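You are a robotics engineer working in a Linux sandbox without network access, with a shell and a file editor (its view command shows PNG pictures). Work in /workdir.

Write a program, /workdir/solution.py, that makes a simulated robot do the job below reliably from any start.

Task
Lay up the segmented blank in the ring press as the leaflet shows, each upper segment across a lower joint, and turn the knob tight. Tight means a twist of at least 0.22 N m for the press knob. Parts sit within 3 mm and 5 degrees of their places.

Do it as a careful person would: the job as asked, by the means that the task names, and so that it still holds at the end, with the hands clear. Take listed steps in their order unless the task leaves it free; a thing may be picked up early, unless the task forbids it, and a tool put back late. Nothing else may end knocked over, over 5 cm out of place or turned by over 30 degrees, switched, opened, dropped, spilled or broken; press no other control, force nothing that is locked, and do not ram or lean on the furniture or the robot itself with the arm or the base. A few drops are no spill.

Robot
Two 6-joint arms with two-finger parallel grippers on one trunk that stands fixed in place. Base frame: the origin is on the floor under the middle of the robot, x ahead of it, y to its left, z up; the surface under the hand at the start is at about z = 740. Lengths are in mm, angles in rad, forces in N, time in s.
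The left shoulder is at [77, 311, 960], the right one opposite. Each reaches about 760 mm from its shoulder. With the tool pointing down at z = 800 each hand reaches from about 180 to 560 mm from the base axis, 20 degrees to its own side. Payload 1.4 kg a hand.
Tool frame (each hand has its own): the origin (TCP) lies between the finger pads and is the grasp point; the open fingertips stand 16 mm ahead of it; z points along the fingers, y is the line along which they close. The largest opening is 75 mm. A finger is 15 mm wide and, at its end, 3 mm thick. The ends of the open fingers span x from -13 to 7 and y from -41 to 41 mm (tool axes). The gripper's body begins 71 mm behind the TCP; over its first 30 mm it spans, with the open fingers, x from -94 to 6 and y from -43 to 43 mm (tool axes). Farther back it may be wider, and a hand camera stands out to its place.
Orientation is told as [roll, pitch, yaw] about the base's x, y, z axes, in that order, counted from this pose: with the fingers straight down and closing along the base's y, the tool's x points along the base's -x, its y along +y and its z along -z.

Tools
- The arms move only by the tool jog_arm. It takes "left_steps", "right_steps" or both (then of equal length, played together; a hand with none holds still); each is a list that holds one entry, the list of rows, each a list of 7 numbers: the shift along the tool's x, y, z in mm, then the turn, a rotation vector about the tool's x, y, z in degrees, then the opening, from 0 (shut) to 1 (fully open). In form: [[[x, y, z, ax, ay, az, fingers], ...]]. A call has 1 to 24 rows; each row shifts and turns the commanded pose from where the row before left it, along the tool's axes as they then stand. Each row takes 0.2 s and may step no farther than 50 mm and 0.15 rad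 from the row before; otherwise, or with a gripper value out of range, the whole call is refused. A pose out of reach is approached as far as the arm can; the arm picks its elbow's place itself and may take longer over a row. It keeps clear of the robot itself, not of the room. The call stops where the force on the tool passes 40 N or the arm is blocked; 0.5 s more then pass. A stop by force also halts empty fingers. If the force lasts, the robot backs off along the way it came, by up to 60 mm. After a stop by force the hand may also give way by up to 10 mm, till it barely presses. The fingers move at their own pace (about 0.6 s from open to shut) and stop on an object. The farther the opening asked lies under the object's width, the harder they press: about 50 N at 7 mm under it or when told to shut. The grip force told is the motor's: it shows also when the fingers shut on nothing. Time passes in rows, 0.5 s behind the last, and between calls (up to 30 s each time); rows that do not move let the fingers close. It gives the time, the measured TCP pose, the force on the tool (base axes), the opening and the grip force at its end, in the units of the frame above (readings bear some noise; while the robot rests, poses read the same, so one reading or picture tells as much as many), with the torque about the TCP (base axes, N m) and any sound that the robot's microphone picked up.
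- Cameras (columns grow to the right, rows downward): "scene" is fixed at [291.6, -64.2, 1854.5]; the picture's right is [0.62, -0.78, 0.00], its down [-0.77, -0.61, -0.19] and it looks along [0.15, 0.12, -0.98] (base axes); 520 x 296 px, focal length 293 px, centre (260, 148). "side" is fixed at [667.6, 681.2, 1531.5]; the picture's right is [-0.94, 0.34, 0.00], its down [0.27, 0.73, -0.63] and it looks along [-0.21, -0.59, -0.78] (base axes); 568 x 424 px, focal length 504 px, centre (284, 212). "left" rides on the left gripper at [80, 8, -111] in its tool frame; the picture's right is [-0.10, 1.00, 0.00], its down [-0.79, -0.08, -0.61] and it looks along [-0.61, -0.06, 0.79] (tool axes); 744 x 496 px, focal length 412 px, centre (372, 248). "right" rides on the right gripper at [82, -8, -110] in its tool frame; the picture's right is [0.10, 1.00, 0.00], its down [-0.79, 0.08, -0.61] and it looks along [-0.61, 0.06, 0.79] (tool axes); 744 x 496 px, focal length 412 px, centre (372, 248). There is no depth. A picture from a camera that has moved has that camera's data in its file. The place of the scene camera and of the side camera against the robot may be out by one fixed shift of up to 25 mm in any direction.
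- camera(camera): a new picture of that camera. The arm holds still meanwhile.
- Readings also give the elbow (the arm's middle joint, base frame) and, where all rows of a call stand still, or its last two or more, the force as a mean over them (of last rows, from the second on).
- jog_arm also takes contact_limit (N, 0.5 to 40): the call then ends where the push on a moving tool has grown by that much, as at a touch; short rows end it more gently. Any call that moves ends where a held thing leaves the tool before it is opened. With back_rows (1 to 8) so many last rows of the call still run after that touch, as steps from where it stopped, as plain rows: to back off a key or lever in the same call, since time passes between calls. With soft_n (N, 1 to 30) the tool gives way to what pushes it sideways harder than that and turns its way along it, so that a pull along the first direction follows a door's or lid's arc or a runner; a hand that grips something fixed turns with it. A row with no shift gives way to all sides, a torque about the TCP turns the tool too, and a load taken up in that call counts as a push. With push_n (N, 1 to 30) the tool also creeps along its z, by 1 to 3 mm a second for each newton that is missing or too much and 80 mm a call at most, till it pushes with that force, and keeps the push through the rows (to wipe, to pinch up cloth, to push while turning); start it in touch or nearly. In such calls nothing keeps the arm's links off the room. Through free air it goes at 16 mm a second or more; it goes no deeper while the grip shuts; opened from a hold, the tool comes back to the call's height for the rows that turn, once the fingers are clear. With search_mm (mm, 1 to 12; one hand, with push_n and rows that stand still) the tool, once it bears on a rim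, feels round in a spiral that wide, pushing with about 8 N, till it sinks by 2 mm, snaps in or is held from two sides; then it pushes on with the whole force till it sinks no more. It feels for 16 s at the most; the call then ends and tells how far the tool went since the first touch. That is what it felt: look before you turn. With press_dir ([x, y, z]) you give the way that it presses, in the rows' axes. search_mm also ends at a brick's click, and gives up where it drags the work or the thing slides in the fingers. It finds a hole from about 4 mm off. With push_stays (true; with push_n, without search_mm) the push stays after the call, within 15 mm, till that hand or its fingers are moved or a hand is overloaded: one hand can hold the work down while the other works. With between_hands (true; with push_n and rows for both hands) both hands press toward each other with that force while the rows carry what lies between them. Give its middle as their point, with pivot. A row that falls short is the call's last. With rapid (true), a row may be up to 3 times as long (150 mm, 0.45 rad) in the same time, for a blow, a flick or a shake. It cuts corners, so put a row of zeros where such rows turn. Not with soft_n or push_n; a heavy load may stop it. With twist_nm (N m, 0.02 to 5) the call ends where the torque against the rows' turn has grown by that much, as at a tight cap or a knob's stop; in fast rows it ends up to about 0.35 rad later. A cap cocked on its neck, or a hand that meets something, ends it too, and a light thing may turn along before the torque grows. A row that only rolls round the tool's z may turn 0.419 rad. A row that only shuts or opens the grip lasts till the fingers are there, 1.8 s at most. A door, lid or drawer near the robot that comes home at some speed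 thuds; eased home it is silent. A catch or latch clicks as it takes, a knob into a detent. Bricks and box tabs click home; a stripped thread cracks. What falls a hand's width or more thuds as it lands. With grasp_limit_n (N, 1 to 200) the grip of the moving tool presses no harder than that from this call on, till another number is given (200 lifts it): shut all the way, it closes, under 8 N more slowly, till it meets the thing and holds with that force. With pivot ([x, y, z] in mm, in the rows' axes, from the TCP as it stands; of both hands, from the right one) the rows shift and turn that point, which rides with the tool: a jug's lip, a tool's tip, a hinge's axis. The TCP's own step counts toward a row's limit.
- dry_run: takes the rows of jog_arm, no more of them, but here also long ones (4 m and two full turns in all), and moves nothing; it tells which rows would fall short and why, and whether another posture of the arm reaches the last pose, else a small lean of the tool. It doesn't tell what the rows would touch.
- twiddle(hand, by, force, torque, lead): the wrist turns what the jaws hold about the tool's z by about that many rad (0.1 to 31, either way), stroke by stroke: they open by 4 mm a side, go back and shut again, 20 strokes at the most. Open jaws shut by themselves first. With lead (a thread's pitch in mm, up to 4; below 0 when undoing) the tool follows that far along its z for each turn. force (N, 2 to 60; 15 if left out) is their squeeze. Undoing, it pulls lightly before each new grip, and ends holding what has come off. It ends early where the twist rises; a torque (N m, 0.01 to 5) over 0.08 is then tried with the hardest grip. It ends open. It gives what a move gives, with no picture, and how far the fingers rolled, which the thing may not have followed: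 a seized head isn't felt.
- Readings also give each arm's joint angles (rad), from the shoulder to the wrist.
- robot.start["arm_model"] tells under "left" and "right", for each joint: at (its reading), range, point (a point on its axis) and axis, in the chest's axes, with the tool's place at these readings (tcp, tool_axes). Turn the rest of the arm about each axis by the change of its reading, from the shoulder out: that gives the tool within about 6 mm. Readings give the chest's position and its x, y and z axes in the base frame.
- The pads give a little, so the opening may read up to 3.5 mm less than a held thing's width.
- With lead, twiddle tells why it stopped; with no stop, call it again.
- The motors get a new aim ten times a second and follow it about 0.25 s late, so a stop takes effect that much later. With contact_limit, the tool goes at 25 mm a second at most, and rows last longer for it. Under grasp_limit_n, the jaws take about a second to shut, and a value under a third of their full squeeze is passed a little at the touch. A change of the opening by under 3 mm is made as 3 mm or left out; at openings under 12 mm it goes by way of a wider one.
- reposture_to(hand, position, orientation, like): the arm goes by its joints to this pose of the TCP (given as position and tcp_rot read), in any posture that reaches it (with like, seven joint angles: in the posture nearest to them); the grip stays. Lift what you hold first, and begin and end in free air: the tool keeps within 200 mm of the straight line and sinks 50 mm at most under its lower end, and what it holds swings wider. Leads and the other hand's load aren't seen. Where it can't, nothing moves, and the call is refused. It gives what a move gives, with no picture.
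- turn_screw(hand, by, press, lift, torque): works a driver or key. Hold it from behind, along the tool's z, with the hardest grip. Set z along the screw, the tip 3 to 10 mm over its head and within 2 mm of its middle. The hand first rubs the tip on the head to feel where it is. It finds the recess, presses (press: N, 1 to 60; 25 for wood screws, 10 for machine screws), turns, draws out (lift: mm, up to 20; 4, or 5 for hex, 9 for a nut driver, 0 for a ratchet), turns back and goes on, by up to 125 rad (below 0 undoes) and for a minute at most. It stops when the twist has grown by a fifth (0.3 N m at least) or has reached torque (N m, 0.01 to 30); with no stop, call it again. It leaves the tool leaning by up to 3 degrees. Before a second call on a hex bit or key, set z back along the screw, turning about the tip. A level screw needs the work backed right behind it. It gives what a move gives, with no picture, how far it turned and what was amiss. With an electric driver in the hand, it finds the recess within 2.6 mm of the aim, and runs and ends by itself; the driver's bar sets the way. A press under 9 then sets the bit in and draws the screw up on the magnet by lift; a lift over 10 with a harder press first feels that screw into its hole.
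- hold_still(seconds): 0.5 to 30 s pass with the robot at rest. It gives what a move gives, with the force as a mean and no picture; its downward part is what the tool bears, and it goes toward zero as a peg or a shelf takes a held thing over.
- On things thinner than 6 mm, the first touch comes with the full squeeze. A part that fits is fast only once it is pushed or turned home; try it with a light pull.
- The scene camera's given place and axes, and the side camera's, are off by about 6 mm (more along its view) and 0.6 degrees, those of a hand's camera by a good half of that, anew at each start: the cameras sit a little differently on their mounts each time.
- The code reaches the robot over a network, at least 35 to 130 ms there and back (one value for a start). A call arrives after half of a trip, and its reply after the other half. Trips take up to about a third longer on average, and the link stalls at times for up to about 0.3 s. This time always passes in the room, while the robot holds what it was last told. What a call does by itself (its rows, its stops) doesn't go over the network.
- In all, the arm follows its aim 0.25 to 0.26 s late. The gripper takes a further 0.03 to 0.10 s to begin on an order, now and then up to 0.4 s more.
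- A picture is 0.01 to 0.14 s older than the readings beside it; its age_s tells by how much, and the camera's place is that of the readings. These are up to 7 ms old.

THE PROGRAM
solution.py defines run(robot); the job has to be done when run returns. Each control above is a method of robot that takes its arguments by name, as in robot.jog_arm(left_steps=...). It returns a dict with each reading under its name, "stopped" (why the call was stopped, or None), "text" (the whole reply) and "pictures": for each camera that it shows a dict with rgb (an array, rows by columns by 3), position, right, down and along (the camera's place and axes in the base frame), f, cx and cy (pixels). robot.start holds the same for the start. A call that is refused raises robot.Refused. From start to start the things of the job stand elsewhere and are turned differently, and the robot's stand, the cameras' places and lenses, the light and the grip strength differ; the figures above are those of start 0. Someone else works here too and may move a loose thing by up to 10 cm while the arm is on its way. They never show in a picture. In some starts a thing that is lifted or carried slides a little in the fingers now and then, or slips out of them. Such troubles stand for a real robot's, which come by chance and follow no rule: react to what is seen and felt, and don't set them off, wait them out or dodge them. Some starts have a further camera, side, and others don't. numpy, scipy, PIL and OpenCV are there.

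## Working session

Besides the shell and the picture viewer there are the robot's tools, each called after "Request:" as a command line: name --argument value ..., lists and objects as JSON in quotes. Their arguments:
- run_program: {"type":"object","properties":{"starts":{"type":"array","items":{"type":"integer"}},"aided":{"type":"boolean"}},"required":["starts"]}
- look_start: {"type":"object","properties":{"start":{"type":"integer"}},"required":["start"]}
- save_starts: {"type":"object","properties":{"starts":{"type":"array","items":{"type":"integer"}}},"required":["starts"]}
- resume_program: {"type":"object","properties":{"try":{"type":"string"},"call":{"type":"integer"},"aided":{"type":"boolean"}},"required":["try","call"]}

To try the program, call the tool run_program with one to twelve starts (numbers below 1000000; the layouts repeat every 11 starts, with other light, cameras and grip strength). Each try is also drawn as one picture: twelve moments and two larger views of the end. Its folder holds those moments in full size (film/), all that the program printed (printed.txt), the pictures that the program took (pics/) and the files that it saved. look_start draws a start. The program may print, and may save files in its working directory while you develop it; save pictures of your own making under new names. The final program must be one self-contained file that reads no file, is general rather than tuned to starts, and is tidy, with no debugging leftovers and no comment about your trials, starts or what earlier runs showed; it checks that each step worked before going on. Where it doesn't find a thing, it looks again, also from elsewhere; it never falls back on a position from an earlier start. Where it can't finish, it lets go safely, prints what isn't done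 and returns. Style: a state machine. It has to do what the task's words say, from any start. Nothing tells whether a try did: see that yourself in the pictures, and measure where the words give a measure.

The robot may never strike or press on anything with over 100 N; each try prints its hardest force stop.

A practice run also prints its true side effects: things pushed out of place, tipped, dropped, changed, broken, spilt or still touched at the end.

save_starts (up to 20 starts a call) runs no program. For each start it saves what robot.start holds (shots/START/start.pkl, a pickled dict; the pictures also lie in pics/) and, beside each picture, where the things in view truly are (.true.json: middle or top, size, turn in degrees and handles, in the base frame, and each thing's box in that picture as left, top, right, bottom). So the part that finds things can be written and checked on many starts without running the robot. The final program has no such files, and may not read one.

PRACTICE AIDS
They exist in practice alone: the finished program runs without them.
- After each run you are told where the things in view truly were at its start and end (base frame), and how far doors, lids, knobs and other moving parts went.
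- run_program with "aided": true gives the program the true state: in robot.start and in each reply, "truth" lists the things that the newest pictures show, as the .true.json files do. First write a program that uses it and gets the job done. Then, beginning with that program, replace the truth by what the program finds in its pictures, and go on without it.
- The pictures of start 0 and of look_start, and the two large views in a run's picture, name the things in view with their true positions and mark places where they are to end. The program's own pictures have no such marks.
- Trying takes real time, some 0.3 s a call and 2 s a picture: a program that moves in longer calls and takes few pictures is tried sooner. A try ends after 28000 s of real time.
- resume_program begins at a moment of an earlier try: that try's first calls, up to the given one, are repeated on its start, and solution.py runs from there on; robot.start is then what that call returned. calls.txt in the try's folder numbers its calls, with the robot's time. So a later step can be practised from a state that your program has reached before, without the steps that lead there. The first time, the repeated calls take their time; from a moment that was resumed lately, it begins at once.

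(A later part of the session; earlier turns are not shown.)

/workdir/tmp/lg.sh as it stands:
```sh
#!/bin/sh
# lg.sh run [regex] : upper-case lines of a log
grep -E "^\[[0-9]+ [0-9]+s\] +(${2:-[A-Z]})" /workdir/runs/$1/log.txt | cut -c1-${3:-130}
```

Request:
run_program --starts '[53,54,55,56,57,58,59,60,61,62,63,74]'

```text
start 53: the program ran to its end; ended at 1352 s after 822 calls; force stops 0; side effects: none; picture: runs/044_start53/film.png
truly, at the start (base frame, mm): ring press middle [570.0, 0.0, 796.0], turned -90.0 degrees; walnut segment middle [424.0, 23.0, 760.0], turned 30.0 degrees; walnut segment middle [424.0, 101.0, 760.0], turned 113.0 degrees; walnut segment middle [391.0, 375.0, 755.0], turned -131.0 degrees; walnut segment middle [416.0, 270.0, 760.0], turned -69.0 degrees; walnut segment middle [358.0, -58.0, 751.0], turned 113.0 degrees; walnut segment middle [500.0, -140.0, 760.0], turned 123.0 degrees; walnut segment middle [298.0, -251.0, 751.0], turned 106.0 degrees; walnut segment middle [437.0, -253.0, 760.0], turned 170.0 degrees; maple segment middle [667.0, 165.0, 760.0], turned 177.0 degrees; maple segment middle [714.0, 70.0, 760.0], turned 79.0 degrees; maple segment middle [604.0, 395.0, 760.0], turned -32.0 degrees; maple segment middle [530.0, 370.0, 760.0], turned -129.0 degrees; padauk segment middle [693.0, -179.0, 760.0], turned 40.0 degrees; padauk segment middle [608.0, -126.0, 760.0], turned 18.0 degrees; padauk segment middle [525.0, -240.0, 760.0], turned -90.0 degrees
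truly, at the end (base frame, mm): ring press middle [494.0, 45.0, 796.0], turned -89.0 degrees; walnut segment middle [530.0, 83.0, 772.0], turned -44.0 degrees; walnut segment middle [457.0, 8.0, 772.0], turned 135.0 degrees; walnut segment middle [457.0, 82.0, 772.0], turned 46.0 degrees; walnut segment middle [546.0, 46.0, 772.0], turned -90.0 degrees; walnut segment middle [493.0, 97.0, 772.0], turned 1.0 degrees; walnut segment middle [530.0, 9.0, 772.0], turned -134.0 degrees; walnut segment middle [493.0, -7.0, 772.0], turned -180.0 degrees; maple segment middle [511.0, -3.0, 794.0], turned -159.0 degrees; maple segment middle [472.0, 93.0, 794.0], turned 23.0 degrees; maple segment middle [541.0, 66.0, 793.0], turned -66.0 degrees; maple segment middle [444.0, 26.0, 794.0], turned 112.0 degrees; padauk segment middle [540.0, 26.0, 794.0], turned -112.0 degrees; padauk segment middle [512.0, 94.0, 794.0], turned -21.0 degrees; padauk segment middle [471.0, -3.0, 794.0], turned 157.0 degrees; padauk segment middle [444.0, 65.0, 794.0], turned 67.0 degrees

start 54: the program ran to its end; ended at 1488 s after 901 calls; force stops 0; side effects: none; picture: runs/044_start54/film.png
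truly, at the start (base frame, mm): ring press middle [570.0, 50.0, 796.0], turned -90.0 degrees; walnut segment middle [444.0, 99.0, 760.0], turned 66.0 degrees; walnut segment middle [446.0, -56.0, 760.0], turned -83.0 degrees; walnut segment middle [374.0, 334.0, 751.0], turned 97.0 degrees; walnut segment middle [437.0, 284.0, 760.0], turned 37.0 degrees; walnut segment middle [418.0, 26.0, 760.0], turned 172.0 degrees; walnut segment middle [343.0, -4.0, 751.0], turned -26.0 degrees; walnut segment middle [307.0, -265.0, 751.0], turned 67.0 degrees; walnut segment middle [460.0, -388.0, 751.0], turned 144.0 degrees; maple segment middle [695.0, 89.0, 760.0], turned -84.0 degrees; maple segment middle [667.0, 222.0, 760.0], turned -72.0 degrees; maple segment middle [609.0, 438.0, 760.0], turned 95.0 degrees; maple segment middle [532.0, 184.0, 760.0], turned 7.0 degrees; padauk segment middle [705.0, 14.0, 760.0], turned 140.0 degrees; padauk segment middle [595.0, -105.0, 760.0], turned -90.0 degrees; padauk segment middle [525.0, -190.0, 760.0], turned -90.0 degrees
truly, at the end (base frame, mm): ring press middle [502.0, 70.0, 796.0], turned -89.0 degrees; walnut segment middle [449.0, 70.0, 772.0], turned 91.0 degrees; walnut segment middle [465.0, 33.0, 772.0], turned -44.0 degrees; walnut segment middle [500.0, 123.0, 772.0], turned 1.0 degrees; walnut segment middle [553.0, 72.0, 772.0], turned -89.0 degrees; walnut segment middle [502.0, 18.0, 772.0], turned -179.0 degrees; walnut segment middle [537.0, 108.0, 772.0], turned -43.0 degrees; walnut segment middle [464.0, 107.0, 772.0], turned 47.0 degrees; walnut segment middle [539.0, 35.0, 772.0], turned -134.0 degrees; maple segment middle [454.0, 49.0, 794.0], turned 114.0 degrees; maple segment middle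 [549.0, 92.0, 794.0], turned -67.0 degrees; maple segment middle [522.0, 23.0, 793.0], turned -157.0 degrees; maple segment middle [479.0, 119.0, 794.0], turned 24.0 degrees; padauk segment middle [453.0, 89.0, 794.0], turned 69.0 degrees; padauk segment middle [519.0, 119.0, 794.0], turned -21.0 degrees; padauk segment middle [551.0, 51.0, 794.0], turned -113.0 degrees
[209 392s] TROUBLE the walnut segment is not where it was

start 55: the program ran to its end; ended at 1486 s after 849 calls; force stops 0; side effects: none; picture: runs/044_start55/film.png
truly, at the start (base frame, mm): ring press middle [570.0, 0.0, 796.0], turned -90.0 degrees; walnut segment middle [418.0, -29.0, 760.0], turned -120.0 degrees; walnut segment middle [384.0, 94.0, 754.0], turned 68.0 degrees; walnut segment middle [387.0, 320.0, 755.0], turned -19.0 degrees; walnut segment middle [430.0, 248.0, 760.0], turned 124.0 degrees; walnut segment middle [525.0, -155.0, 760.0], turned -90.0 degrees; walnut segment middle [403.0, -148.0, 756.0], turned -67.0 degrees; walnut segment middle [361.0, -276.0, 751.0], turned -70.0 degrees; walnut segment middle [298.0, -349.0, 751.0], turned 155.0 degrees; maple segment middle [716.0, 44.0, 760.0], turned -98.0 degrees; maple segment middle [695.0, 149.0, 760.0], turned -34.0 degrees; maple segment middle [525.0, 395.0, 760.0], turned -92.0 degrees; maple segment middle [631.0, 367.0, 760.0], turned 140.0 degrees; padauk segment middle [569.0, 141.0, 760.0], turned -138.0 degrees; padauk segment middle [706.0, -80.0, 760.0], turned 172.0 degrees; padauk segment middle [525.0, -240.0, 760.0], turned -90.0 degrees
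truly, at the end (base frame, mm): ring press middle [489.0, 19.0, 796.0], turned -100.0 degrees; walnut segment middle [446.0, -10.0, 772.0], turned 125.0 degrees; walnut segment middle [437.0, 28.0, 772.0], turned 80.0 degrees; walnut segment middle [531.0, 48.0, 772.0], turned -55.0 degrees; walnut segment middle [459.0, 61.0, 772.0], turned 35.0 degrees; walnut segment middle [518.0, -24.0, 772.0], turned -145.0 degrees; walnut segment middle [540.0, 9.0, 772.0], turned -100.0 degrees; walnut segment middle [497.0, 70.0, 772.0], turned -10.0 degrees; walnut segment middle [479.0, -32.0, 772.0], turned 169.0 degrees; maple segment middle [476.0, 69.0, 794.0], turned 14.0 degrees; maple segment middle [539.0, 28.0, 794.0], turned -75.0 degrees; maple segment middle [436.0, 8.0, 793.0], turned 103.0 degrees; maple segment middle [498.0, -34.0, 794.0], turned -170.0 degrees; padauk segment middle [516.0, 63.0, 794.0], turned -32.0 degrees; padauk segment middle [532.0, -13.0, 794.0], turned -124.0 degrees; padauk segment middle [458.0, -24.0, 794.0], turned 148.0 degrees

start 56: the program ran to its end; ended at 1528 s after 907 calls; force stops 0; side effects: none; picture: runs/044_start56/film.png
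truly, at the start (base frame, mm): ring press middle [570.0, -40.0, 796.0], turned -89.0 degrees; walnut segment middle [455.0, 92.0, 760.0], turned -78.0 degrees; walnut segment middle [346.0, -60.0, 751.0], turned 62.0 degrees; walnut segment middle [345.0, 334.0, 751.0], turned 164.0 degrees; walnut segment middle [446.0, 357.0, 760.0], turned -75.0 degrees; walnut segment middle [363.0, -195.0, 751.0], turned 63.0 degrees; walnut segment middle [427.0, 14.0, 760.0], turned -18.0 degrees; walnut segment middle [466.0, -446.0, 759.0], turned -134.0 degrees; walnut segment middle [441.0, -307.0, 760.0], turned 132.0 degrees; maple segment middle [700.0, 68.0, 760.0], turned 175.0 degrees; maple segment middle [586.0, 164.0, 760.0], turned -131.0 degrees; maple segment middle [541.0, 320.0, 760.0], turned 79.0 degrees; maple segment middle [703.0, 237.0, 760.0], turned -80.0 degrees; padauk segment middle [702.0, -13.0, 760.0], turned -71.0 degrees; padauk segment middle [574.0, -185.0, 760.0], turned -1.0 degrees; padauk segment middle [530.0, -280.0, 760.0], turned -89.0 degrees
truly, at the end (base frame, mm): ring press middle [497.0, -37.0, 796.0], turned -90.0 degrees; walnut segment middle [498.0, 15.0, 772.0], turned 0.0 degrees; walnut segment middle [460.0, -73.0, 772.0], turned 135.0 degrees; walnut segment middle [445.0, -37.0, 772.0], turned 90.0 degrees; walnut segment middle [534.0, 0.0, 772.0], turned -45.0 degrees; walnut segment middle [461.0, 0.0, 772.0], turned 45.0 degrees; walnut segment middle [496.0, -89.0, 772.0], turned 180.0 degrees; walnut segment middle [534.0, -74.0, 772.0], turned -134.0 degrees; walnut segment middle [549.0, -37.0, 772.0], turned -90.0 degrees; maple segment middle [517.0, -85.0, 794.0], turned -157.0 degrees; maple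 segment middle [449.0, -57.0, 794.0], turned 113.0 degrees; maple segment middle [476.0, 11.0, 793.0], turned 22.0 degrees; maple segment middle [547.0, -18.0, 794.0], turned -68.0 degrees; padauk segment middle [546.0, -58.0, 794.0], turned -113.0 degrees; padauk segment middle [448.0, -17.0, 794.0], turned 67.0 degrees; padauk segment middle [476.0, -86.0, 794.0], turned 158.0 degrees

start 57: the program ran to its end; ended at 1526 s after 894 calls; force stops 0; side effects: none; picture: runs/044_start57/film.png
truly, at the start (base frame, mm): ring press middle [573.0, 146.0, 796.0], turned -90.0 degrees; walnut segment middle [366.0, 194.0, 751.0], turned 132.0 degrees; walnut segment middle [439.0, 91.0, 760.0], turned -58.0 degrees; walnut segment middle [418.0, 531.0, 760.0], turned -115.0 degrees; walnut segment middle [321.0, 398.0, 751.0], turned 90.0 degrees; walnut segment middle [495.0, 20.0, 760.0], turned -157.0 degrees; walnut segment middle [308.0, 68.0, 751.0], turned 148.0 degrees; walnut segment middle [461.0, -153.0, 760.0], turned 56.0 degrees; walnut segment middle [445.0, -301.0, 751.0], turned 171.0 degrees; maple segment middle [703.0, 241.0, 760.0], turned 140.0 degrees; maple segment middle [615.0, 291.0, 760.0], turned -116.0 degrees; maple segment middle [589.0, 551.0, 759.0], turned 93.0 degrees; maple segment middle [533.0, 323.0, 760.0], turned 82.0 degrees; padauk segment middle [707.0, 53.0, 760.0], turned -1.0 degrees; padauk segment middle [593.0, -27.0, 760.0], turned 141.0 degrees; padauk segment middle [528.0, -94.0, 760.0], turned -90.0 degrees
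truly, at the end (base frame, mm): ring press middle [493.0, 102.0, 796.0], turned -91.0 degrees; walnut segment middle [455.0, 66.0, 772.0], turned 134.0 degrees; walnut segment middle [529.0, 139.0, 772.0], turned -46.0 degrees; walnut segment middle [441.0, 103.0, 772.0], turned 89.0 degrees; walnut segment middle [545.0, 102.0, 772.0], turned -90.0 degrees; walnut segment middle [493.0, 155.0, 772.0], turned -1.0 degrees; walnut segment middle [529.0, 65.0, 772.0], turned -136.0 degrees; walnut segment middle [457.0, 139.0, 772.0], turned 44.0 degrees; walnut segment middle [492.0, 51.0, 772.0], turned 180.0 degrees; maple segment middle [512.0, 55.0, 794.0], turned -158.0 degrees; maple segment middle [444.0, 82.0, 794.0], turned 112.0 degrees; maple segment middle [540.0, 122.0, 793.0], turned -68.0 degrees; maple segment middle [472.0, 151.0, 794.0], turned 22.0 degrees; padauk segment middle [512.0, 151.0, 794.0], turned -24.0 degrees; padauk segment middle [444.0, 122.0, 794.0], turned 67.0 degrees; padauk segment middle [473.0, 55.0, 794.0], turned 157.0 degrees
[323 583s] TROUBLE the walnut segment is not where it was
[344 628s] TROUBLE the fingers missed the walnut segment

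start 58: the program ran to its end; ended at 1643 s after 977 calls; force stops 0; side effects: none; picture: runs/044_start58/film.png
truly, at the start (base frame, mm): ring press middle [570.0, 150.0, 796.0], turned -90.0 degrees; walnut segment middle [395.0, 295.0, 755.0], turned 126.0 degrees; walnut segment middle [433.0, 218.0, 760.0], turned -33.0 degrees; walnut segment middle [307.0, 490.0, 751.0], turned 171.0 degrees; walnut segment middle [366.0, 379.0, 751.0], turned 154.0 degrees; walnut segment middle [433.0, 56.0, 760.0], turned -41.0 degrees; walnut segment middle [358.0, 38.0, 751.0], turned -94.0 degrees; walnut segment middle [463.0, -176.0, 760.0], turned -80.0 degrees; walnut segment middle [444.0, -257.0, 758.0], turned -65.0 degrees; maple segment middle [664.0, 275.0, 760.0], turned 159.0 degrees; maple segment middle [566.0, 319.0, 760.0], turned 162.0 degrees; maple segment middle [614.0, 520.0, 760.0], turned 108.0 degrees; maple segment middle [614.0, 398.0, 760.0], turned -74.0 degrees; padauk segment middle [711.0, 153.0, 760.0], turned 89.0 degrees; padauk segment middle [707.0, 50.0, 760.0], turned -175.0 degrees; padauk segment middle [535.0, -168.0, 760.0], turned 68.0 degrees
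truly, at the end (base frame, mm): ring press middle [513.0, 89.0, 796.0], turned -106.0 degrees; walnut segment middle [538.0, 43.0, 772.0], turned -151.0 degrees; walnut segment middle [563.0, 73.0, 772.0], turned -106.0 degrees; walnut segment middle [463.0, 104.0, 772.0], turned 74.0 degrees; walnut segment middle [468.0, 63.0, 772.0], turned 119.0 degrees; walnut segment middle [499.0, 38.0, 772.0], turned 164.0 degrees; walnut segment middle [559.0, 113.0, 772.0], turned -62.0 degrees; walnut segment middle [528.0, 138.0, 772.0], turned -16.0 degrees; walnut segment middle [489.0, 134.0, 772.0], turned 29.0 degrees; maple segment middle [521.0, 35.0, 794.0], turned -173.0 degrees; maple segment middle [461.0, 83.0, 794.0], turned 98.0 degrees; maple segment middle [566.0, 93.0, 794.0], turned -82.0 degrees; maple segment middle [509.0, 141.0, 794.0], turned 6.0 degrees; padauk segment middle [555.0, 55.0, 793.0], turned -127.0 degrees; padauk segment middle [482.0, 45.0, 794.0], turned 142.0 degrees; padauk segment middle [473.0, 123.0, 794.0], turned 51.0 degrees
[358 672s] TROUBLE the walnut segment is not where it was
[396 738s] TROUBLE the walnut segment is not where it was

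start 59: the program ran to its end; ended at 1558 s after 891 calls; force stops 0; side effects: none; picture: runs/044_start59/film.png
truly, at the start (base frame, mm): ring press middle [567.0, 110.0, 796.0], turned -90.0 degrees; walnut segment middle [453.0, 208.0, 760.0], turned -90.0 degrees; walnut segment middle [418.0, 133.0, 760.0], turned -96.0 degrees; walnut segment middle [455.0, 474.0, 760.0], turned -168.0 degrees; walnut segment middle [403.0, 371.0, 756.0], turned 92.0 degrees; walnut segment middle [418.0, 30.0, 760.0], turned 177.0 degrees; walnut segment middle [289.0, 78.0, 751.0], turned 56.0 degrees; walnut segment middle [487.0, -138.0, 760.0], turned -85.0 degrees; walnut segment middle [496.0, -285.0, 760.0], turned -171.0 degrees; maple segment middle [699.0, 129.0, 760.0], turned 73.0 degrees; maple segment middle [579.0, 284.0, 760.0], turned -141.0 degrees; maple segment middle [555.0, 367.0, 760.0], turned 148.0 degrees; maple segment middle [565.0, 436.0, 760.0], turned 124.0 degrees; padauk segment middle [661.0, -46.0, 760.0], turned -90.0 degrees; padauk segment middle [703.0, -9.0, 760.0], turned -91.0 degrees; padauk segment middle [532.0, -31.0, 760.0], turned -156.0 degrees
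truly, at the end (base frame, mm): ring press middle [485.0, 103.0, 796.0], turned -90.0 degrees; walnut segment middle [485.0, 155.0, 772.0], turned 0.0 degrees; walnut segment middle [521.0, 66.0, 772.0], turned -135.0 degrees; walnut segment middle [522.0, 139.0, 772.0], turned -45.0 degrees; walnut segment middle [448.0, 140.0, 772.0], turned 45.0 degrees; walnut segment middle [448.0, 66.0, 772.0], turned 135.0 degrees; walnut segment middle [537.0, 103.0, 772.0], turned -90.0 degrees; maple segment middle [533.0, 123.0, 794.0], turned -67.0 degrees; maple segment middle [436.0, 84.0, 794.0], turned 113.0 degrees; maple segment middle [504.0, 54.0, 793.0], turned -157.0 degrees; maple segment middle [466.0, 153.0, 794.0], turned 23.0 degrees; padauk segment middle [506.0, 152.0, 794.0], turned -22.0 degrees; padauk segment middle [438.0, 124.0, 794.0], turned 68.0 degrees; padauk segment middle [533.0, 83.0, 794.0], turned -111.0 degrees; padauk segment middle [464.0, 54.0, 794.0], turned 158.0 degrees; press plate middle [485.0, 102.0, 820.0], turned 104.0 degrees

start 60: the program ran to its end; ended at 1667 s after 963 calls; force stops 0; side effects: none; picture: runs/044_start60/film.png
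truly, at the start (base frame, mm): ring press middle [570.0, -50.0, 796.0], turned -90.0 degrees; walnut segment middle [510.0, 86.0, 760.0], turned -76.0 degrees; walnut segment middle [300.0, -7.0, 751.0], turned 5.0 degrees; walnut segment middle [482.0, 358.0, 758.0], turned -122.0 degrees; walnut segment middle [312.0, 232.0, 751.0], turned -9.0 degrees; walnut segment middle [360.0, -97.0, 751.0], turned -65.0 degrees; walnut segment middle [284.0, -115.0, 751.0], turned -78.0 degrees; walnut segment middle [445.0, -434.0, 760.0], turned 11.0 degrees; walnut segment middle [302.0, -426.0, 751.0], turned 102.0 degrees; maple segment middle [660.0, -195.0, 760.0], turned -157.0 degrees; maple segment middle [627.0, 168.0, 760.0], turned 9.0 degrees; maple segment middle [536.0, 207.0, 760.0], turned -122.0 degrees; maple segment middle [544.0, 285.0, 760.0], turned -151.0 degrees; padauk segment middle [693.0, 24.0, 760.0], turned -100.0 degrees; padauk segment middle [707.0, -121.0, 760.0], turned -180.0 degrees; padauk segment middle [531.0, -301.0, 760.0], turned 21.0 degrees
truly, at the end (base frame, mm): ring press middle [512.0, -47.0, 796.0], turned -91.0 degrees; walnut segment middle [549.0, -11.0, 772.0], turned -45.0 degrees; walnut segment middle [511.0, -99.0, 772.0], turned 179.0 degrees; walnut segment middle [460.0, -46.0, 772.0], turned 90.0 degrees; walnut segment middle [549.0, -84.0, 772.0], turned -135.0 degrees; walnut segment middle [475.0, -83.0, 772.0], turned 135.0 degrees; walnut segment middle [512.0, 5.0, 772.0], turned 0.0 degrees; walnut segment middle [476.0, -10.0, 772.0], turned 45.0 degrees; walnut segment middle [564.0, -47.0, 772.0], turned -90.0 degrees; maple segment middle [532.0, -96.0, 794.0], turned -159.0 degrees; maple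 segment middle [492.0, 1.0, 794.0], turned 23.0 degrees; maple segment middle [560.0, -27.0, 794.0], turned -66.0 degrees; maple segment middle [464.0, -68.0, 794.0], turned 113.0 degrees; padauk segment middle [560.0, -67.0, 793.0], turned -112.0 degrees; padauk segment middle [492.0, -96.0, 794.0], turned 158.0 degrees; padauk segment middle [462.0, -28.0, 794.0], turned 68.0 degrees
[392 724s] TROUBLE the maple segment is not where it was

start 61: the program ran to its end; ended at 1469 s after 869 calls; force stops 0; side effects: none; picture: runs/044_start61/film.png
truly, at the start (base frame, mm): ring press middle [570.0, 50.0, 796.0], turned -90.0 degrees; walnut segment middle [432.0, -53.0, 760.0], turned 119.0 degrees; walnut segment middle [455.0, 205.0, 760.0], turned -90.0 degrees; walnut segment middle [369.0, 340.0, 751.0], turned 147.0 degrees; walnut segment middle [403.0, 448.0, 757.0], turned 128.0 degrees; walnut segment middle [428.0, 130.0, 760.0], turned -31.0 degrees; walnut segment middle [357.0, 35.0, 751.0], turned -109.0 degrees; walnut segment middle [434.0, -214.0, 760.0], turned 118.0 degrees; walnut segment middle [493.0, -369.0, 755.0], turned 21.0 degrees; maple segment middle [714.0, 235.0, 760.0], turned -118.0 degrees; maple segment middle [620.0, 257.0, 760.0], turned 149.0 degrees; maple segment middle [544.0, 280.0, 760.0], turned -27.0 degrees; maple segment middle [579.0, 347.0, 760.0], turned -97.0 degrees; padauk segment middle [671.0, -130.0, 760.0], turned 88.0 degrees; padauk segment middle [706.0, 47.0, 760.0], turned 164.0 degrees; padauk segment middle [527.0, -153.0, 760.0], turned -101.0 degrees
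truly, at the end (base frame, mm): ring press middle [501.0, 55.0, 796.0], turned -90.0 degrees; walnut segment middle [465.0, 18.0, 772.0], turned 135.0 degrees; walnut segment middle [537.0, 93.0, 772.0], turned -44.0 degrees; walnut segment middle [464.0, 93.0, 772.0], turned 45.0 degrees; walnut segment middle [449.0, 56.0, 772.0], turned 91.0 degrees; walnut segment middle [501.0, 108.0, 772.0], turned 0.0 degrees; walnut segment middle [553.0, 56.0, 772.0], turned -89.0 degrees; walnut segment middle [539.0, 19.0, 772.0], turned -134.0 degrees; walnut segment middle [502.0, 4.0, 772.0], turned -180.0 degrees; maple segment middle [549.0, 76.0, 794.0], turned -67.0 degrees; maple segment middle [452.0, 35.0, 794.0], turned 113.0 degrees; maple segment middle [480.0, 103.0, 794.0], turned 23.0 degrees; maple segment middle [521.0, 7.0, 794.0], turned -156.0 degrees; padauk segment middle [521.0, 104.0, 794.0], turned -21.0 degrees; padauk segment middle [451.0, 75.0, 794.0], turned 67.0 degrees; padauk segment middle [550.0, 36.0, 794.0], turned -112.0 degrees
[124 254s] TROUBLE the plate is out of reach
[149 315s] TROUBLE the plate is out of reach
[694 1103s] TROUBLE the fingers missed the padauk segment
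[701 1118s] TROUBLE the plate is out of reach
[734 1199s] TROUBLE the plate is out of reach
[740 1212s] TROUBLE the plate is out of reach
[759 1249s] TROUBLE the plate is out of reach
[767 1268s] TROUBLE the plate is out of reach
[773 1282s] TROUBLE the plate is out of reach
[784 1307s] TROUBLE the plate is out of reach
[790 1319s] TROUBLE the plate is out of reach
[796 1334s] TROUBLE the plate is out of reach
[802 1346s] TROUBLE the plate is out of reach
[826 1395s] TROUBLE the padauk segment is not where it was
[867 1460s] TROUBLE the plate is out of reach
dev limit
Not done: the work took too many steps. Not laid: plate, knob. The knob is not known to be tight.

start 62: the program ran to its end; ended at 1470 s after 921 calls; force stops 0; side effects: none; picture: runs/044_start62/film.png
truly, at the start (base frame, mm): ring press middle [570.0, -50.0, 796.0], turned -90.0 degrees; walnut segment middle [305.0, -24.0, 751.0], turned -35.0 degrees; walnut segment middle [402.0, -44.0, 757.0], turned 29.0 degrees; walnut segment middle [480.0, 348.0, 760.0], turned -2.0 degrees; walnut segment middle [325.0, 202.0, 751.0], turned -1.0 degrees; walnut segment middle [480.0, -198.0, 760.0], turned -79.0 degrees; walnut segment middle [415.0, -191.0, 760.0], turned -146.0 degrees; walnut segment middle [360.0, -296.0, 751.0], turned 40.0 degrees; walnut segment middle [405.0, -446.0, 758.0], turned 162.0 degrees; maple segment middle [664.0, 148.0, 760.0], turned 126.0 degrees; maple segment middle [702.0, 46.0, 760.0], turned -49.0 degrees; maple segment middle [562.0, 356.0, 759.0], turned -76.0 degrees; maple segment middle [700.0, 218.0, 760.0], turned -174.0 degrees; padauk segment middle [711.0, -155.0, 760.0], turned -133.0 degrees; padauk segment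 middle [604.0, -251.0, 760.0], turned 150.0 degrees; padauk segment middle [536.0, -188.0, 760.0], turned -72.0 degrees
truly, at the end (base frame, mm): ring press middle [500.0, -49.0, 796.0], turned -92.0 degrees; walnut segment middle [498.0, -101.0, 772.0], turned 177.0 degrees; walnut segment middle [462.0, -84.0, 772.0], turned 133.0 degrees; walnut segment middle [537.0, -12.0, 772.0], turned -46.0 degrees; walnut segment middle [448.0, -47.0, 772.0], turned 88.0 degrees; walnut segment middle [464.0, -10.0, 772.0], turned 43.0 degrees; walnut segment middle [552.0, -49.0, 772.0], turned -92.0 degrees; walnut segment middle [501.0, 4.0, 772.0], turned -2.0 degrees; walnut segment middle [536.0, -86.0, 772.0], turned -137.0 degrees; maple segment middle [518.0, -96.0, 794.0], turned -160.0 degrees; maple segment middle [547.0, -28.0, 794.0], turned -70.0 degrees; maple segment middle [479.0, 1.0, 793.0], turned 22.0 degrees; maple segment middle [450.0, -67.0, 794.0], turned 111.0 degrees; padauk segment middle [520.0, 1.0, 794.0], turned -24.0 degrees; padauk segment middle [547.0, -69.0, 794.0], turned -114.0 degrees; padauk segment middle [478.0, -96.0, 794.0], turned 154.0 degrees
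[257 453s] TROUBLE the walnut segment is not where it was

start 63: the program ran to its end; ended at 2094 s after 1111 calls; force stops 0; side effects: none; picture: runs/044_start63/film.png
truly, at the start (base frame, mm): ring press middle [570.0, -50.0, 796.0], turned -90.0 degrees; walnut segment middle [434.0, -9.0, 760.0], turned -101.0 degrees; walnut segment middle [339.0, 91.0, 751.0], turned 126.0 degrees; walnut segment middle [348.0, 303.0, 751.0], turned 25.0 degrees; walnut segment middle [459.0, 374.0, 754.0], turned -4.0 degrees; walnut segment middle [525.0, -205.0, 760.0], turned -90.0 degrees; walnut segment middle [393.0, -122.0, 751.0], turned 110.0 degrees; walnut segment middle [294.0, -342.0, 751.0], turned 107.0 degrees; walnut segment middle [464.0, -441.0, 760.0], turned 102.0 degrees; maple segment middle [698.0, 91.0, 760.0], turned -76.0 degrees; maple segment middle [578.0, 111.0, 760.0], turned 39.0 degrees; maple segment middle [557.0, 204.0, 760.0], turned -18.0 degrees; maple segment middle [621.0, 323.0, 760.0], turned 140.0 degrees; padauk segment middle [740.0, -106.0, 754.0], turned -91.0 degrees; padauk segment middle [689.0, -217.0, 760.0], turned 80.0 degrees; padauk segment middle [525.0, -290.0, 760.0], turned -90.0 degrees
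truly, at the end (base frame, mm): ring press middle [494.0, -73.0, 796.0], turned -89.0 degrees; walnut segment middle [492.0, -21.0, 772.0], turned 1.0 degrees; walnut segment middle [529.0, -35.0, 772.0], turned -43.0 degrees; walnut segment middle [442.0, -74.0, 772.0], turned -89.0 degrees; walnut segment middle [456.0, -37.0, 772.0], turned 46.0 degrees; walnut segment middle [458.0, -112.0, 772.0], turned 136.0 degrees; walnut segment middle [532.0, -109.0, 772.0], turned -134.0 degrees; walnut segment middle [546.0, -71.0, 772.0], turned -88.0 degrees; maple segment middle [515.0, -122.0, 794.0], turned -157.0 degrees; maple segment middle [541.0, -50.0, 794.0], turned -66.0 degrees; maple segment middle [470.0, -26.0, 794.0], turned 26.0 degrees; maple segment middle [446.0, -96.0, 794.0], turned 114.0 degrees; padauk segment middle [512.0, -23.0, 794.0], turned -20.0 degrees; padauk segment middle [543.0, -91.0, 794.0], turned -110.0 degrees; padauk segment middle [475.0, -123.0, 794.0], turned 158.0 degrees; padauk segment middle [444.0, -57.0, 794.0], turned 69.0 degrees
[900 1566s] TROUBLE the knob is not on the rod
[917 1606s] TROUBLE the knob is not on the rod
[934 1649s] TROUBLE the knob is not on the rod
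[951 1691s] TROUBLE the knob is not on the rod
[968 1734s] TROUBLE the knob is not on the rod
[985 1776s] TROUBLE the knob is not on the rod
[1002 1818s] TROUBLE the knob is not on the rod
[1019 1859s] TROUBLE the knob is not on the rod
[1036 1900s] TROUBLE the knob is not on the rod
[1053 1942s] TROUBLE the knob is not on the rod
[1070 1984s] TROUBLE the knob is not on the rod
[1087 2026s] TROUBLE the knob is not on the rod
[1104 2068s] TROUBLE the knob is not on the rod
Not done: the knob could not be turned. Not laid: nothing. The knob is not known to be tight.

start 74: the program ran to its end; ended at 2552 s after 1402 calls; force stops 0; side effects: none; picture: runs/044_start74/film.png
truly, at the start (base frame, mm): ring press middle [570.0, -50.0, 796.0], turned -90.0 degrees; walnut segment middle [434.0, -9.0, 760.0], turned -101.0 degrees; walnut segment middle [339.0, 91.0, 751.0], turned 126.0 degrees; walnut segment middle [348.0, 303.0, 751.0], turned 25.0 degrees; walnut segment middle [459.0, 374.0, 754.0], turned -4.0 degrees; walnut segment middle [525.0, -205.0, 760.0], turned -90.0 degrees; walnut segment middle [393.0, -122.0, 751.0], turned 110.0 degrees; walnut segment middle [294.0, -342.0, 751.0], turned 107.0 degrees; walnut segment middle [464.0, -441.0, 760.0], turned 102.0 degrees; maple segment middle [698.0, 91.0, 760.0], turned -76.0 degrees; maple segment middle [578.0, 111.0, 760.0], turned 39.0 degrees; maple segment middle [557.0, 204.0, 760.0], turned -18.0 degrees; maple segment middle [621.0, 323.0, 760.0], turned 140.0 degrees; padauk segment middle [740.0, -106.0, 754.0], turned -91.0 degrees; padauk segment middle [689.0, -217.0, 760.0], turned 80.0 degrees; padauk segment middle [525.0, -290.0, 760.0], turned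 -90.0 degrees
truly, at the end (base frame, mm): ring press middle [489.0, -78.0, 796.0], turned -90.0 degrees; walnut segment middle [452.0, -115.0, 772.0], turned 135.0 degrees; walnut segment middle [490.0, -26.0, 772.0], turned 0.0 degrees; walnut segment middle [526.0, -41.0, 772.0], turned -45.0 degrees; walnut segment middle [489.0, -130.0, 772.0], turned 0.0 degrees; walnut segment middle [453.0, -41.0, 772.0], turned 45.0 degrees; walnut segment middle [437.0, -77.0, 772.0], turned 90.0 degrees; walnut segment middle [527.0, -115.0, 772.0], turned -135.0 degrees; walnut segment middle [541.0, -78.0, 772.0], turned -90.0 degrees; maple segment middle [538.0, -59.0, 794.0], turned -67.0 degrees; maple segment middle [509.0, -126.0, 794.0], turned -157.0 degrees; maple segment middle [469.0, -29.0, 794.0], turned 22.0 degrees; maple segment middle [442.0, -99.0, 794.0], turned 111.0 degrees; padauk segment middle [538.0, -98.0, 794.0], turned -113.0 degrees; padauk segment middle [511.0, -30.0, 794.0], turned -22.0 degrees; padauk segment middle [469.0, -128.0, 794.0], turned 156.0 degrees
[200 417s] TROUBLE the padauk segment is not where it was
[229 472s] TROUBLE the padauk segment is not where it was
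[259 529s] TROUBLE the padauk segment is not where it was
[288 585s] TROUBLE the padauk segment is not where it was
[318 642s] TROUBLE the padauk segment is not where it was
[364 730s] TROUBLE the padauk segment is not where it was
[416 847s] TROUBLE the padauk segment is not where it was
[447 904s] TROUBLE the padauk segment is not where it was
[475 964s] TROUBLE the padauk segment is not where it was
[505 1028s] TROUBLE the padauk segment is not where it was
[1361 2449s] TROUBLE the knob is not on the rod
[1378 2491s] TROUBLE the knob is not on the rod
[1395 2531s] TROUBLE the knob is not on the rod
dev limit
Not done: the work took too many steps. Not laid: nothing. The knob is not known to be tight.
```

```bash
cd /workdir; sh tmp/lg.sh 044_start61 "TROUBLE|RAKE|  NOW|NOW|STAGED|SEARCH|FOUND|HOOK|pick pla" 140 | head -40; echo; sed -n '/state start_knob/,$p' runs/044_start63/log.txt | cut -c1-150 | head -60
```

```text
[58 130s] FOUND 18 []
[76 161s] STAGED wal [364. 152. 751.]
[95 196s] STAGED wal [362. -49. 750.]
[114 230s] RAKE pad [708.  50. 760.] 0 left [-29.  71.] 58
[124 254s]   NOW (array([ 7. , 46.3,  0.3]), 0)
[124 254s] TROUBLE the plate is out of reach
[135 283s] SEARCH ['plate']
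[138 290s] SEARCH []
[138 290s] RAKE pad [715.  96. 760.] 0 left [-58. -24.] 58
[149 315s]   NOW (array([-33.6, -22.7,  -0.5]), 0)
[149 315s] TROUBLE the plate is out of reach
[159 342s] SEARCH ['plate']
[163 350s] SEARCH ['plate']
[166 356s] SEARCH ['plate']
[169 366s] SEARCH ['plate']
[171 372s] SEARCH ['plate']
[174 378s] SEARCH ['plate']
[177 385s] SEARCH ['plate']
[181 395s] SEARCH ['plate']
[184 401s] SEARCH ['plate']
[530 891s] STAGED map [562. 236. 759.]
[694 1103s] TROUBLE the fingers missed the padauk segment
[701 1118s] TROUBLE the plate is out of reach
[711 1143s] SEARCH ['plate']
[713 1148s] SEARCH ['plate']
[716 1156s] SEARCH ['plate']
[719 1163s] SEARCH ['plate']
[723 1170s] SEARCH []
[723 1170s] RAKE pad [ 704. -119.  760.] 1 right [-76.  31.] 58
[734 1199s]   NOW (array([-49.7,  34.3,   0.1]), 1)
[734 1199s] TROUBLE the plate is out of reach
[740 1212s] TROUBLE the plate is out of reach
[749 1228s] SEARCH ['plate']
[751 1233s] SEARCH ['plate']
[754 1238s] SEARCH ['plate']
[757 1245s] SEARCH ['plate']
[759 1249s] SEARCH []
[759 1249s] TROUBLE the plate is out of reach
[767 1268s] TROUBLE the plate is out of reach
[773 1282s] TROUBLE the plate is out of reach

[875 1516s] state start_knob
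[878 1523s] held q0.62 s0.82 d[ 0.  0.  0. -0.  0. -0.]
[878 1523s] plate q0.78 s0.50 d[ 0.5  3.1  0.9  0.  -0.   0. ]
[880 1526s] held q0.63 s0.82 d[ 0.  -0.   0.  -0.   0.  -0.1]
[880 1526s] plate q0.75 s0.54 d[-0.3 -0.3  0.2 -0.  -0.   0. ]
[880 1526s] hold [ 2.7  1.  -0.6  0.4 -1.  -0.1] [-2.7, -1.0, 2.8, -0.2, 0.6, 0.0]
[884 1530s] held q0.63 s0.82 d[ 0.   0.  -0.   0.   0.  -0.1]
[884 1530s] plate q0.75 s0.51 d[-0.4  0.1 -0.4  0.  -0.1 -0. ]
[884 1530s] hold [ 0.  -0.1  3.4  0.1  0.2  0.3] [-0.8, 0.0, 0.6, -0.1, 0.1, -0.0]
[885 1531s] KNOB [ 0.5  0.4 -1.1  0.1 -0.3  0.2]
[886 1536s] KNOB [ -2.3  -2.   -1.7  -0.7  -0.2 -59.5]
[887 1538s] KNOB rise [-1.9  1.4  2.3]
[889 1541s] state choose
[889 1541s] saved 889
[889 1541s] state tighten
[889 1541s] STROKES right 33 85 120
[896 1558s] STEADY [-2.5  1.6 -6. ] [-0.7, 1.0, 9.5]
[900 1566s] plate q0.71 s0.45 d[ 1.7 -0.4 -1.7  0.3  0.  -0. ]
[900 1566s] knob q0.21 s1.00 d[-0.5 -2.  -0.2  0.1  1.  -9.2]
[900 1566s] TROUBLE the knob is not on the rod
[900 1566s] state recover
[901 1568s] state look_again
[906 1581s] press q0.86 s0.31 d[-0.5 -2.8  1.2 -0.3 -0.1 -0.3]
[906 1581s] state choose
[906 1581s] saved 906
[906 1581s] state tighten
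[906 1581s] STROKES right 33 85 120
[913 1598s] STEADY [-1.7  0.5 -5.6] [-0.5, 0.7, 8.0]
[917 1606s] plate q0.68 s0.46 d[ 1.9  2.  -1.1  0.5 -0.1  0. ]
[917 1606s] knob q0.21 s1.00 d[-0.7 -2.  -0.9  0.1  0.3 -2.7]
[917 1606s] TROUBLE the knob is not on the rod
[917 1606s] state recover
[918 1609s] state look_again
[922 1620s] press q0.93 s0.35 d[-0.7  0.6  0.2  0.3 -0.   0.4]
[922 1620s] state choose
[922 1620s] saved 922
[922 1620s] state tighten
[922 1620s] STROKES right 33 85 120
[930 1641s] STEADY [-2.5  0.2 -4.6] [3.4, -1.5, 8.7]
[934 1649s] plate q0.70 s0.48 d[ 0.4 -0.5 -0.4  0.3  0.1  0. ]
[934 1649s] knob q0.23 s1.00 d[-0.3 -2.2 -1.1 -0.1  1.4 -9.2]
[934 1649s] TROUBLE the knob is not on the rod
[934 1649s] state recover
[935 1651s] state look_again
[939 1661s] press q0.92 s0.44 d[-1.1 -0.3 -0.5 -0.1  0.1 -0.1]
[939 1661s] state choose
[939 1661s] saved 939
[939 1661s] state tighten
[939 1661s] STROKES right 33 85 120
[947 1683s] STEADY [-2.6 -0.5 -3.5] [4.0, -1.4, 8.7]
[951 1691s] plate q0.69 s0.47 d[ 0.9  0.5  0.5  0.2 -0.1  0. ]
[951 1691s] knob q0.22 s1.00 d[-2.1  3.4 -1.5 -0.5  1.  14.1]
[951 1691s] TROUBLE the knob is not on the rod
[951 1691s] state recover
[952 1693s] state look_again
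[956 1704s] press q0.89 s0.41 d[-0.3 -0.2  0.1  0.2 -0.2  0.2]
[956 1704s] state choose
[956 1704s] saved 956
[956 1704s] state tighten
[956 1704s] STROKES right 27 85 120
```

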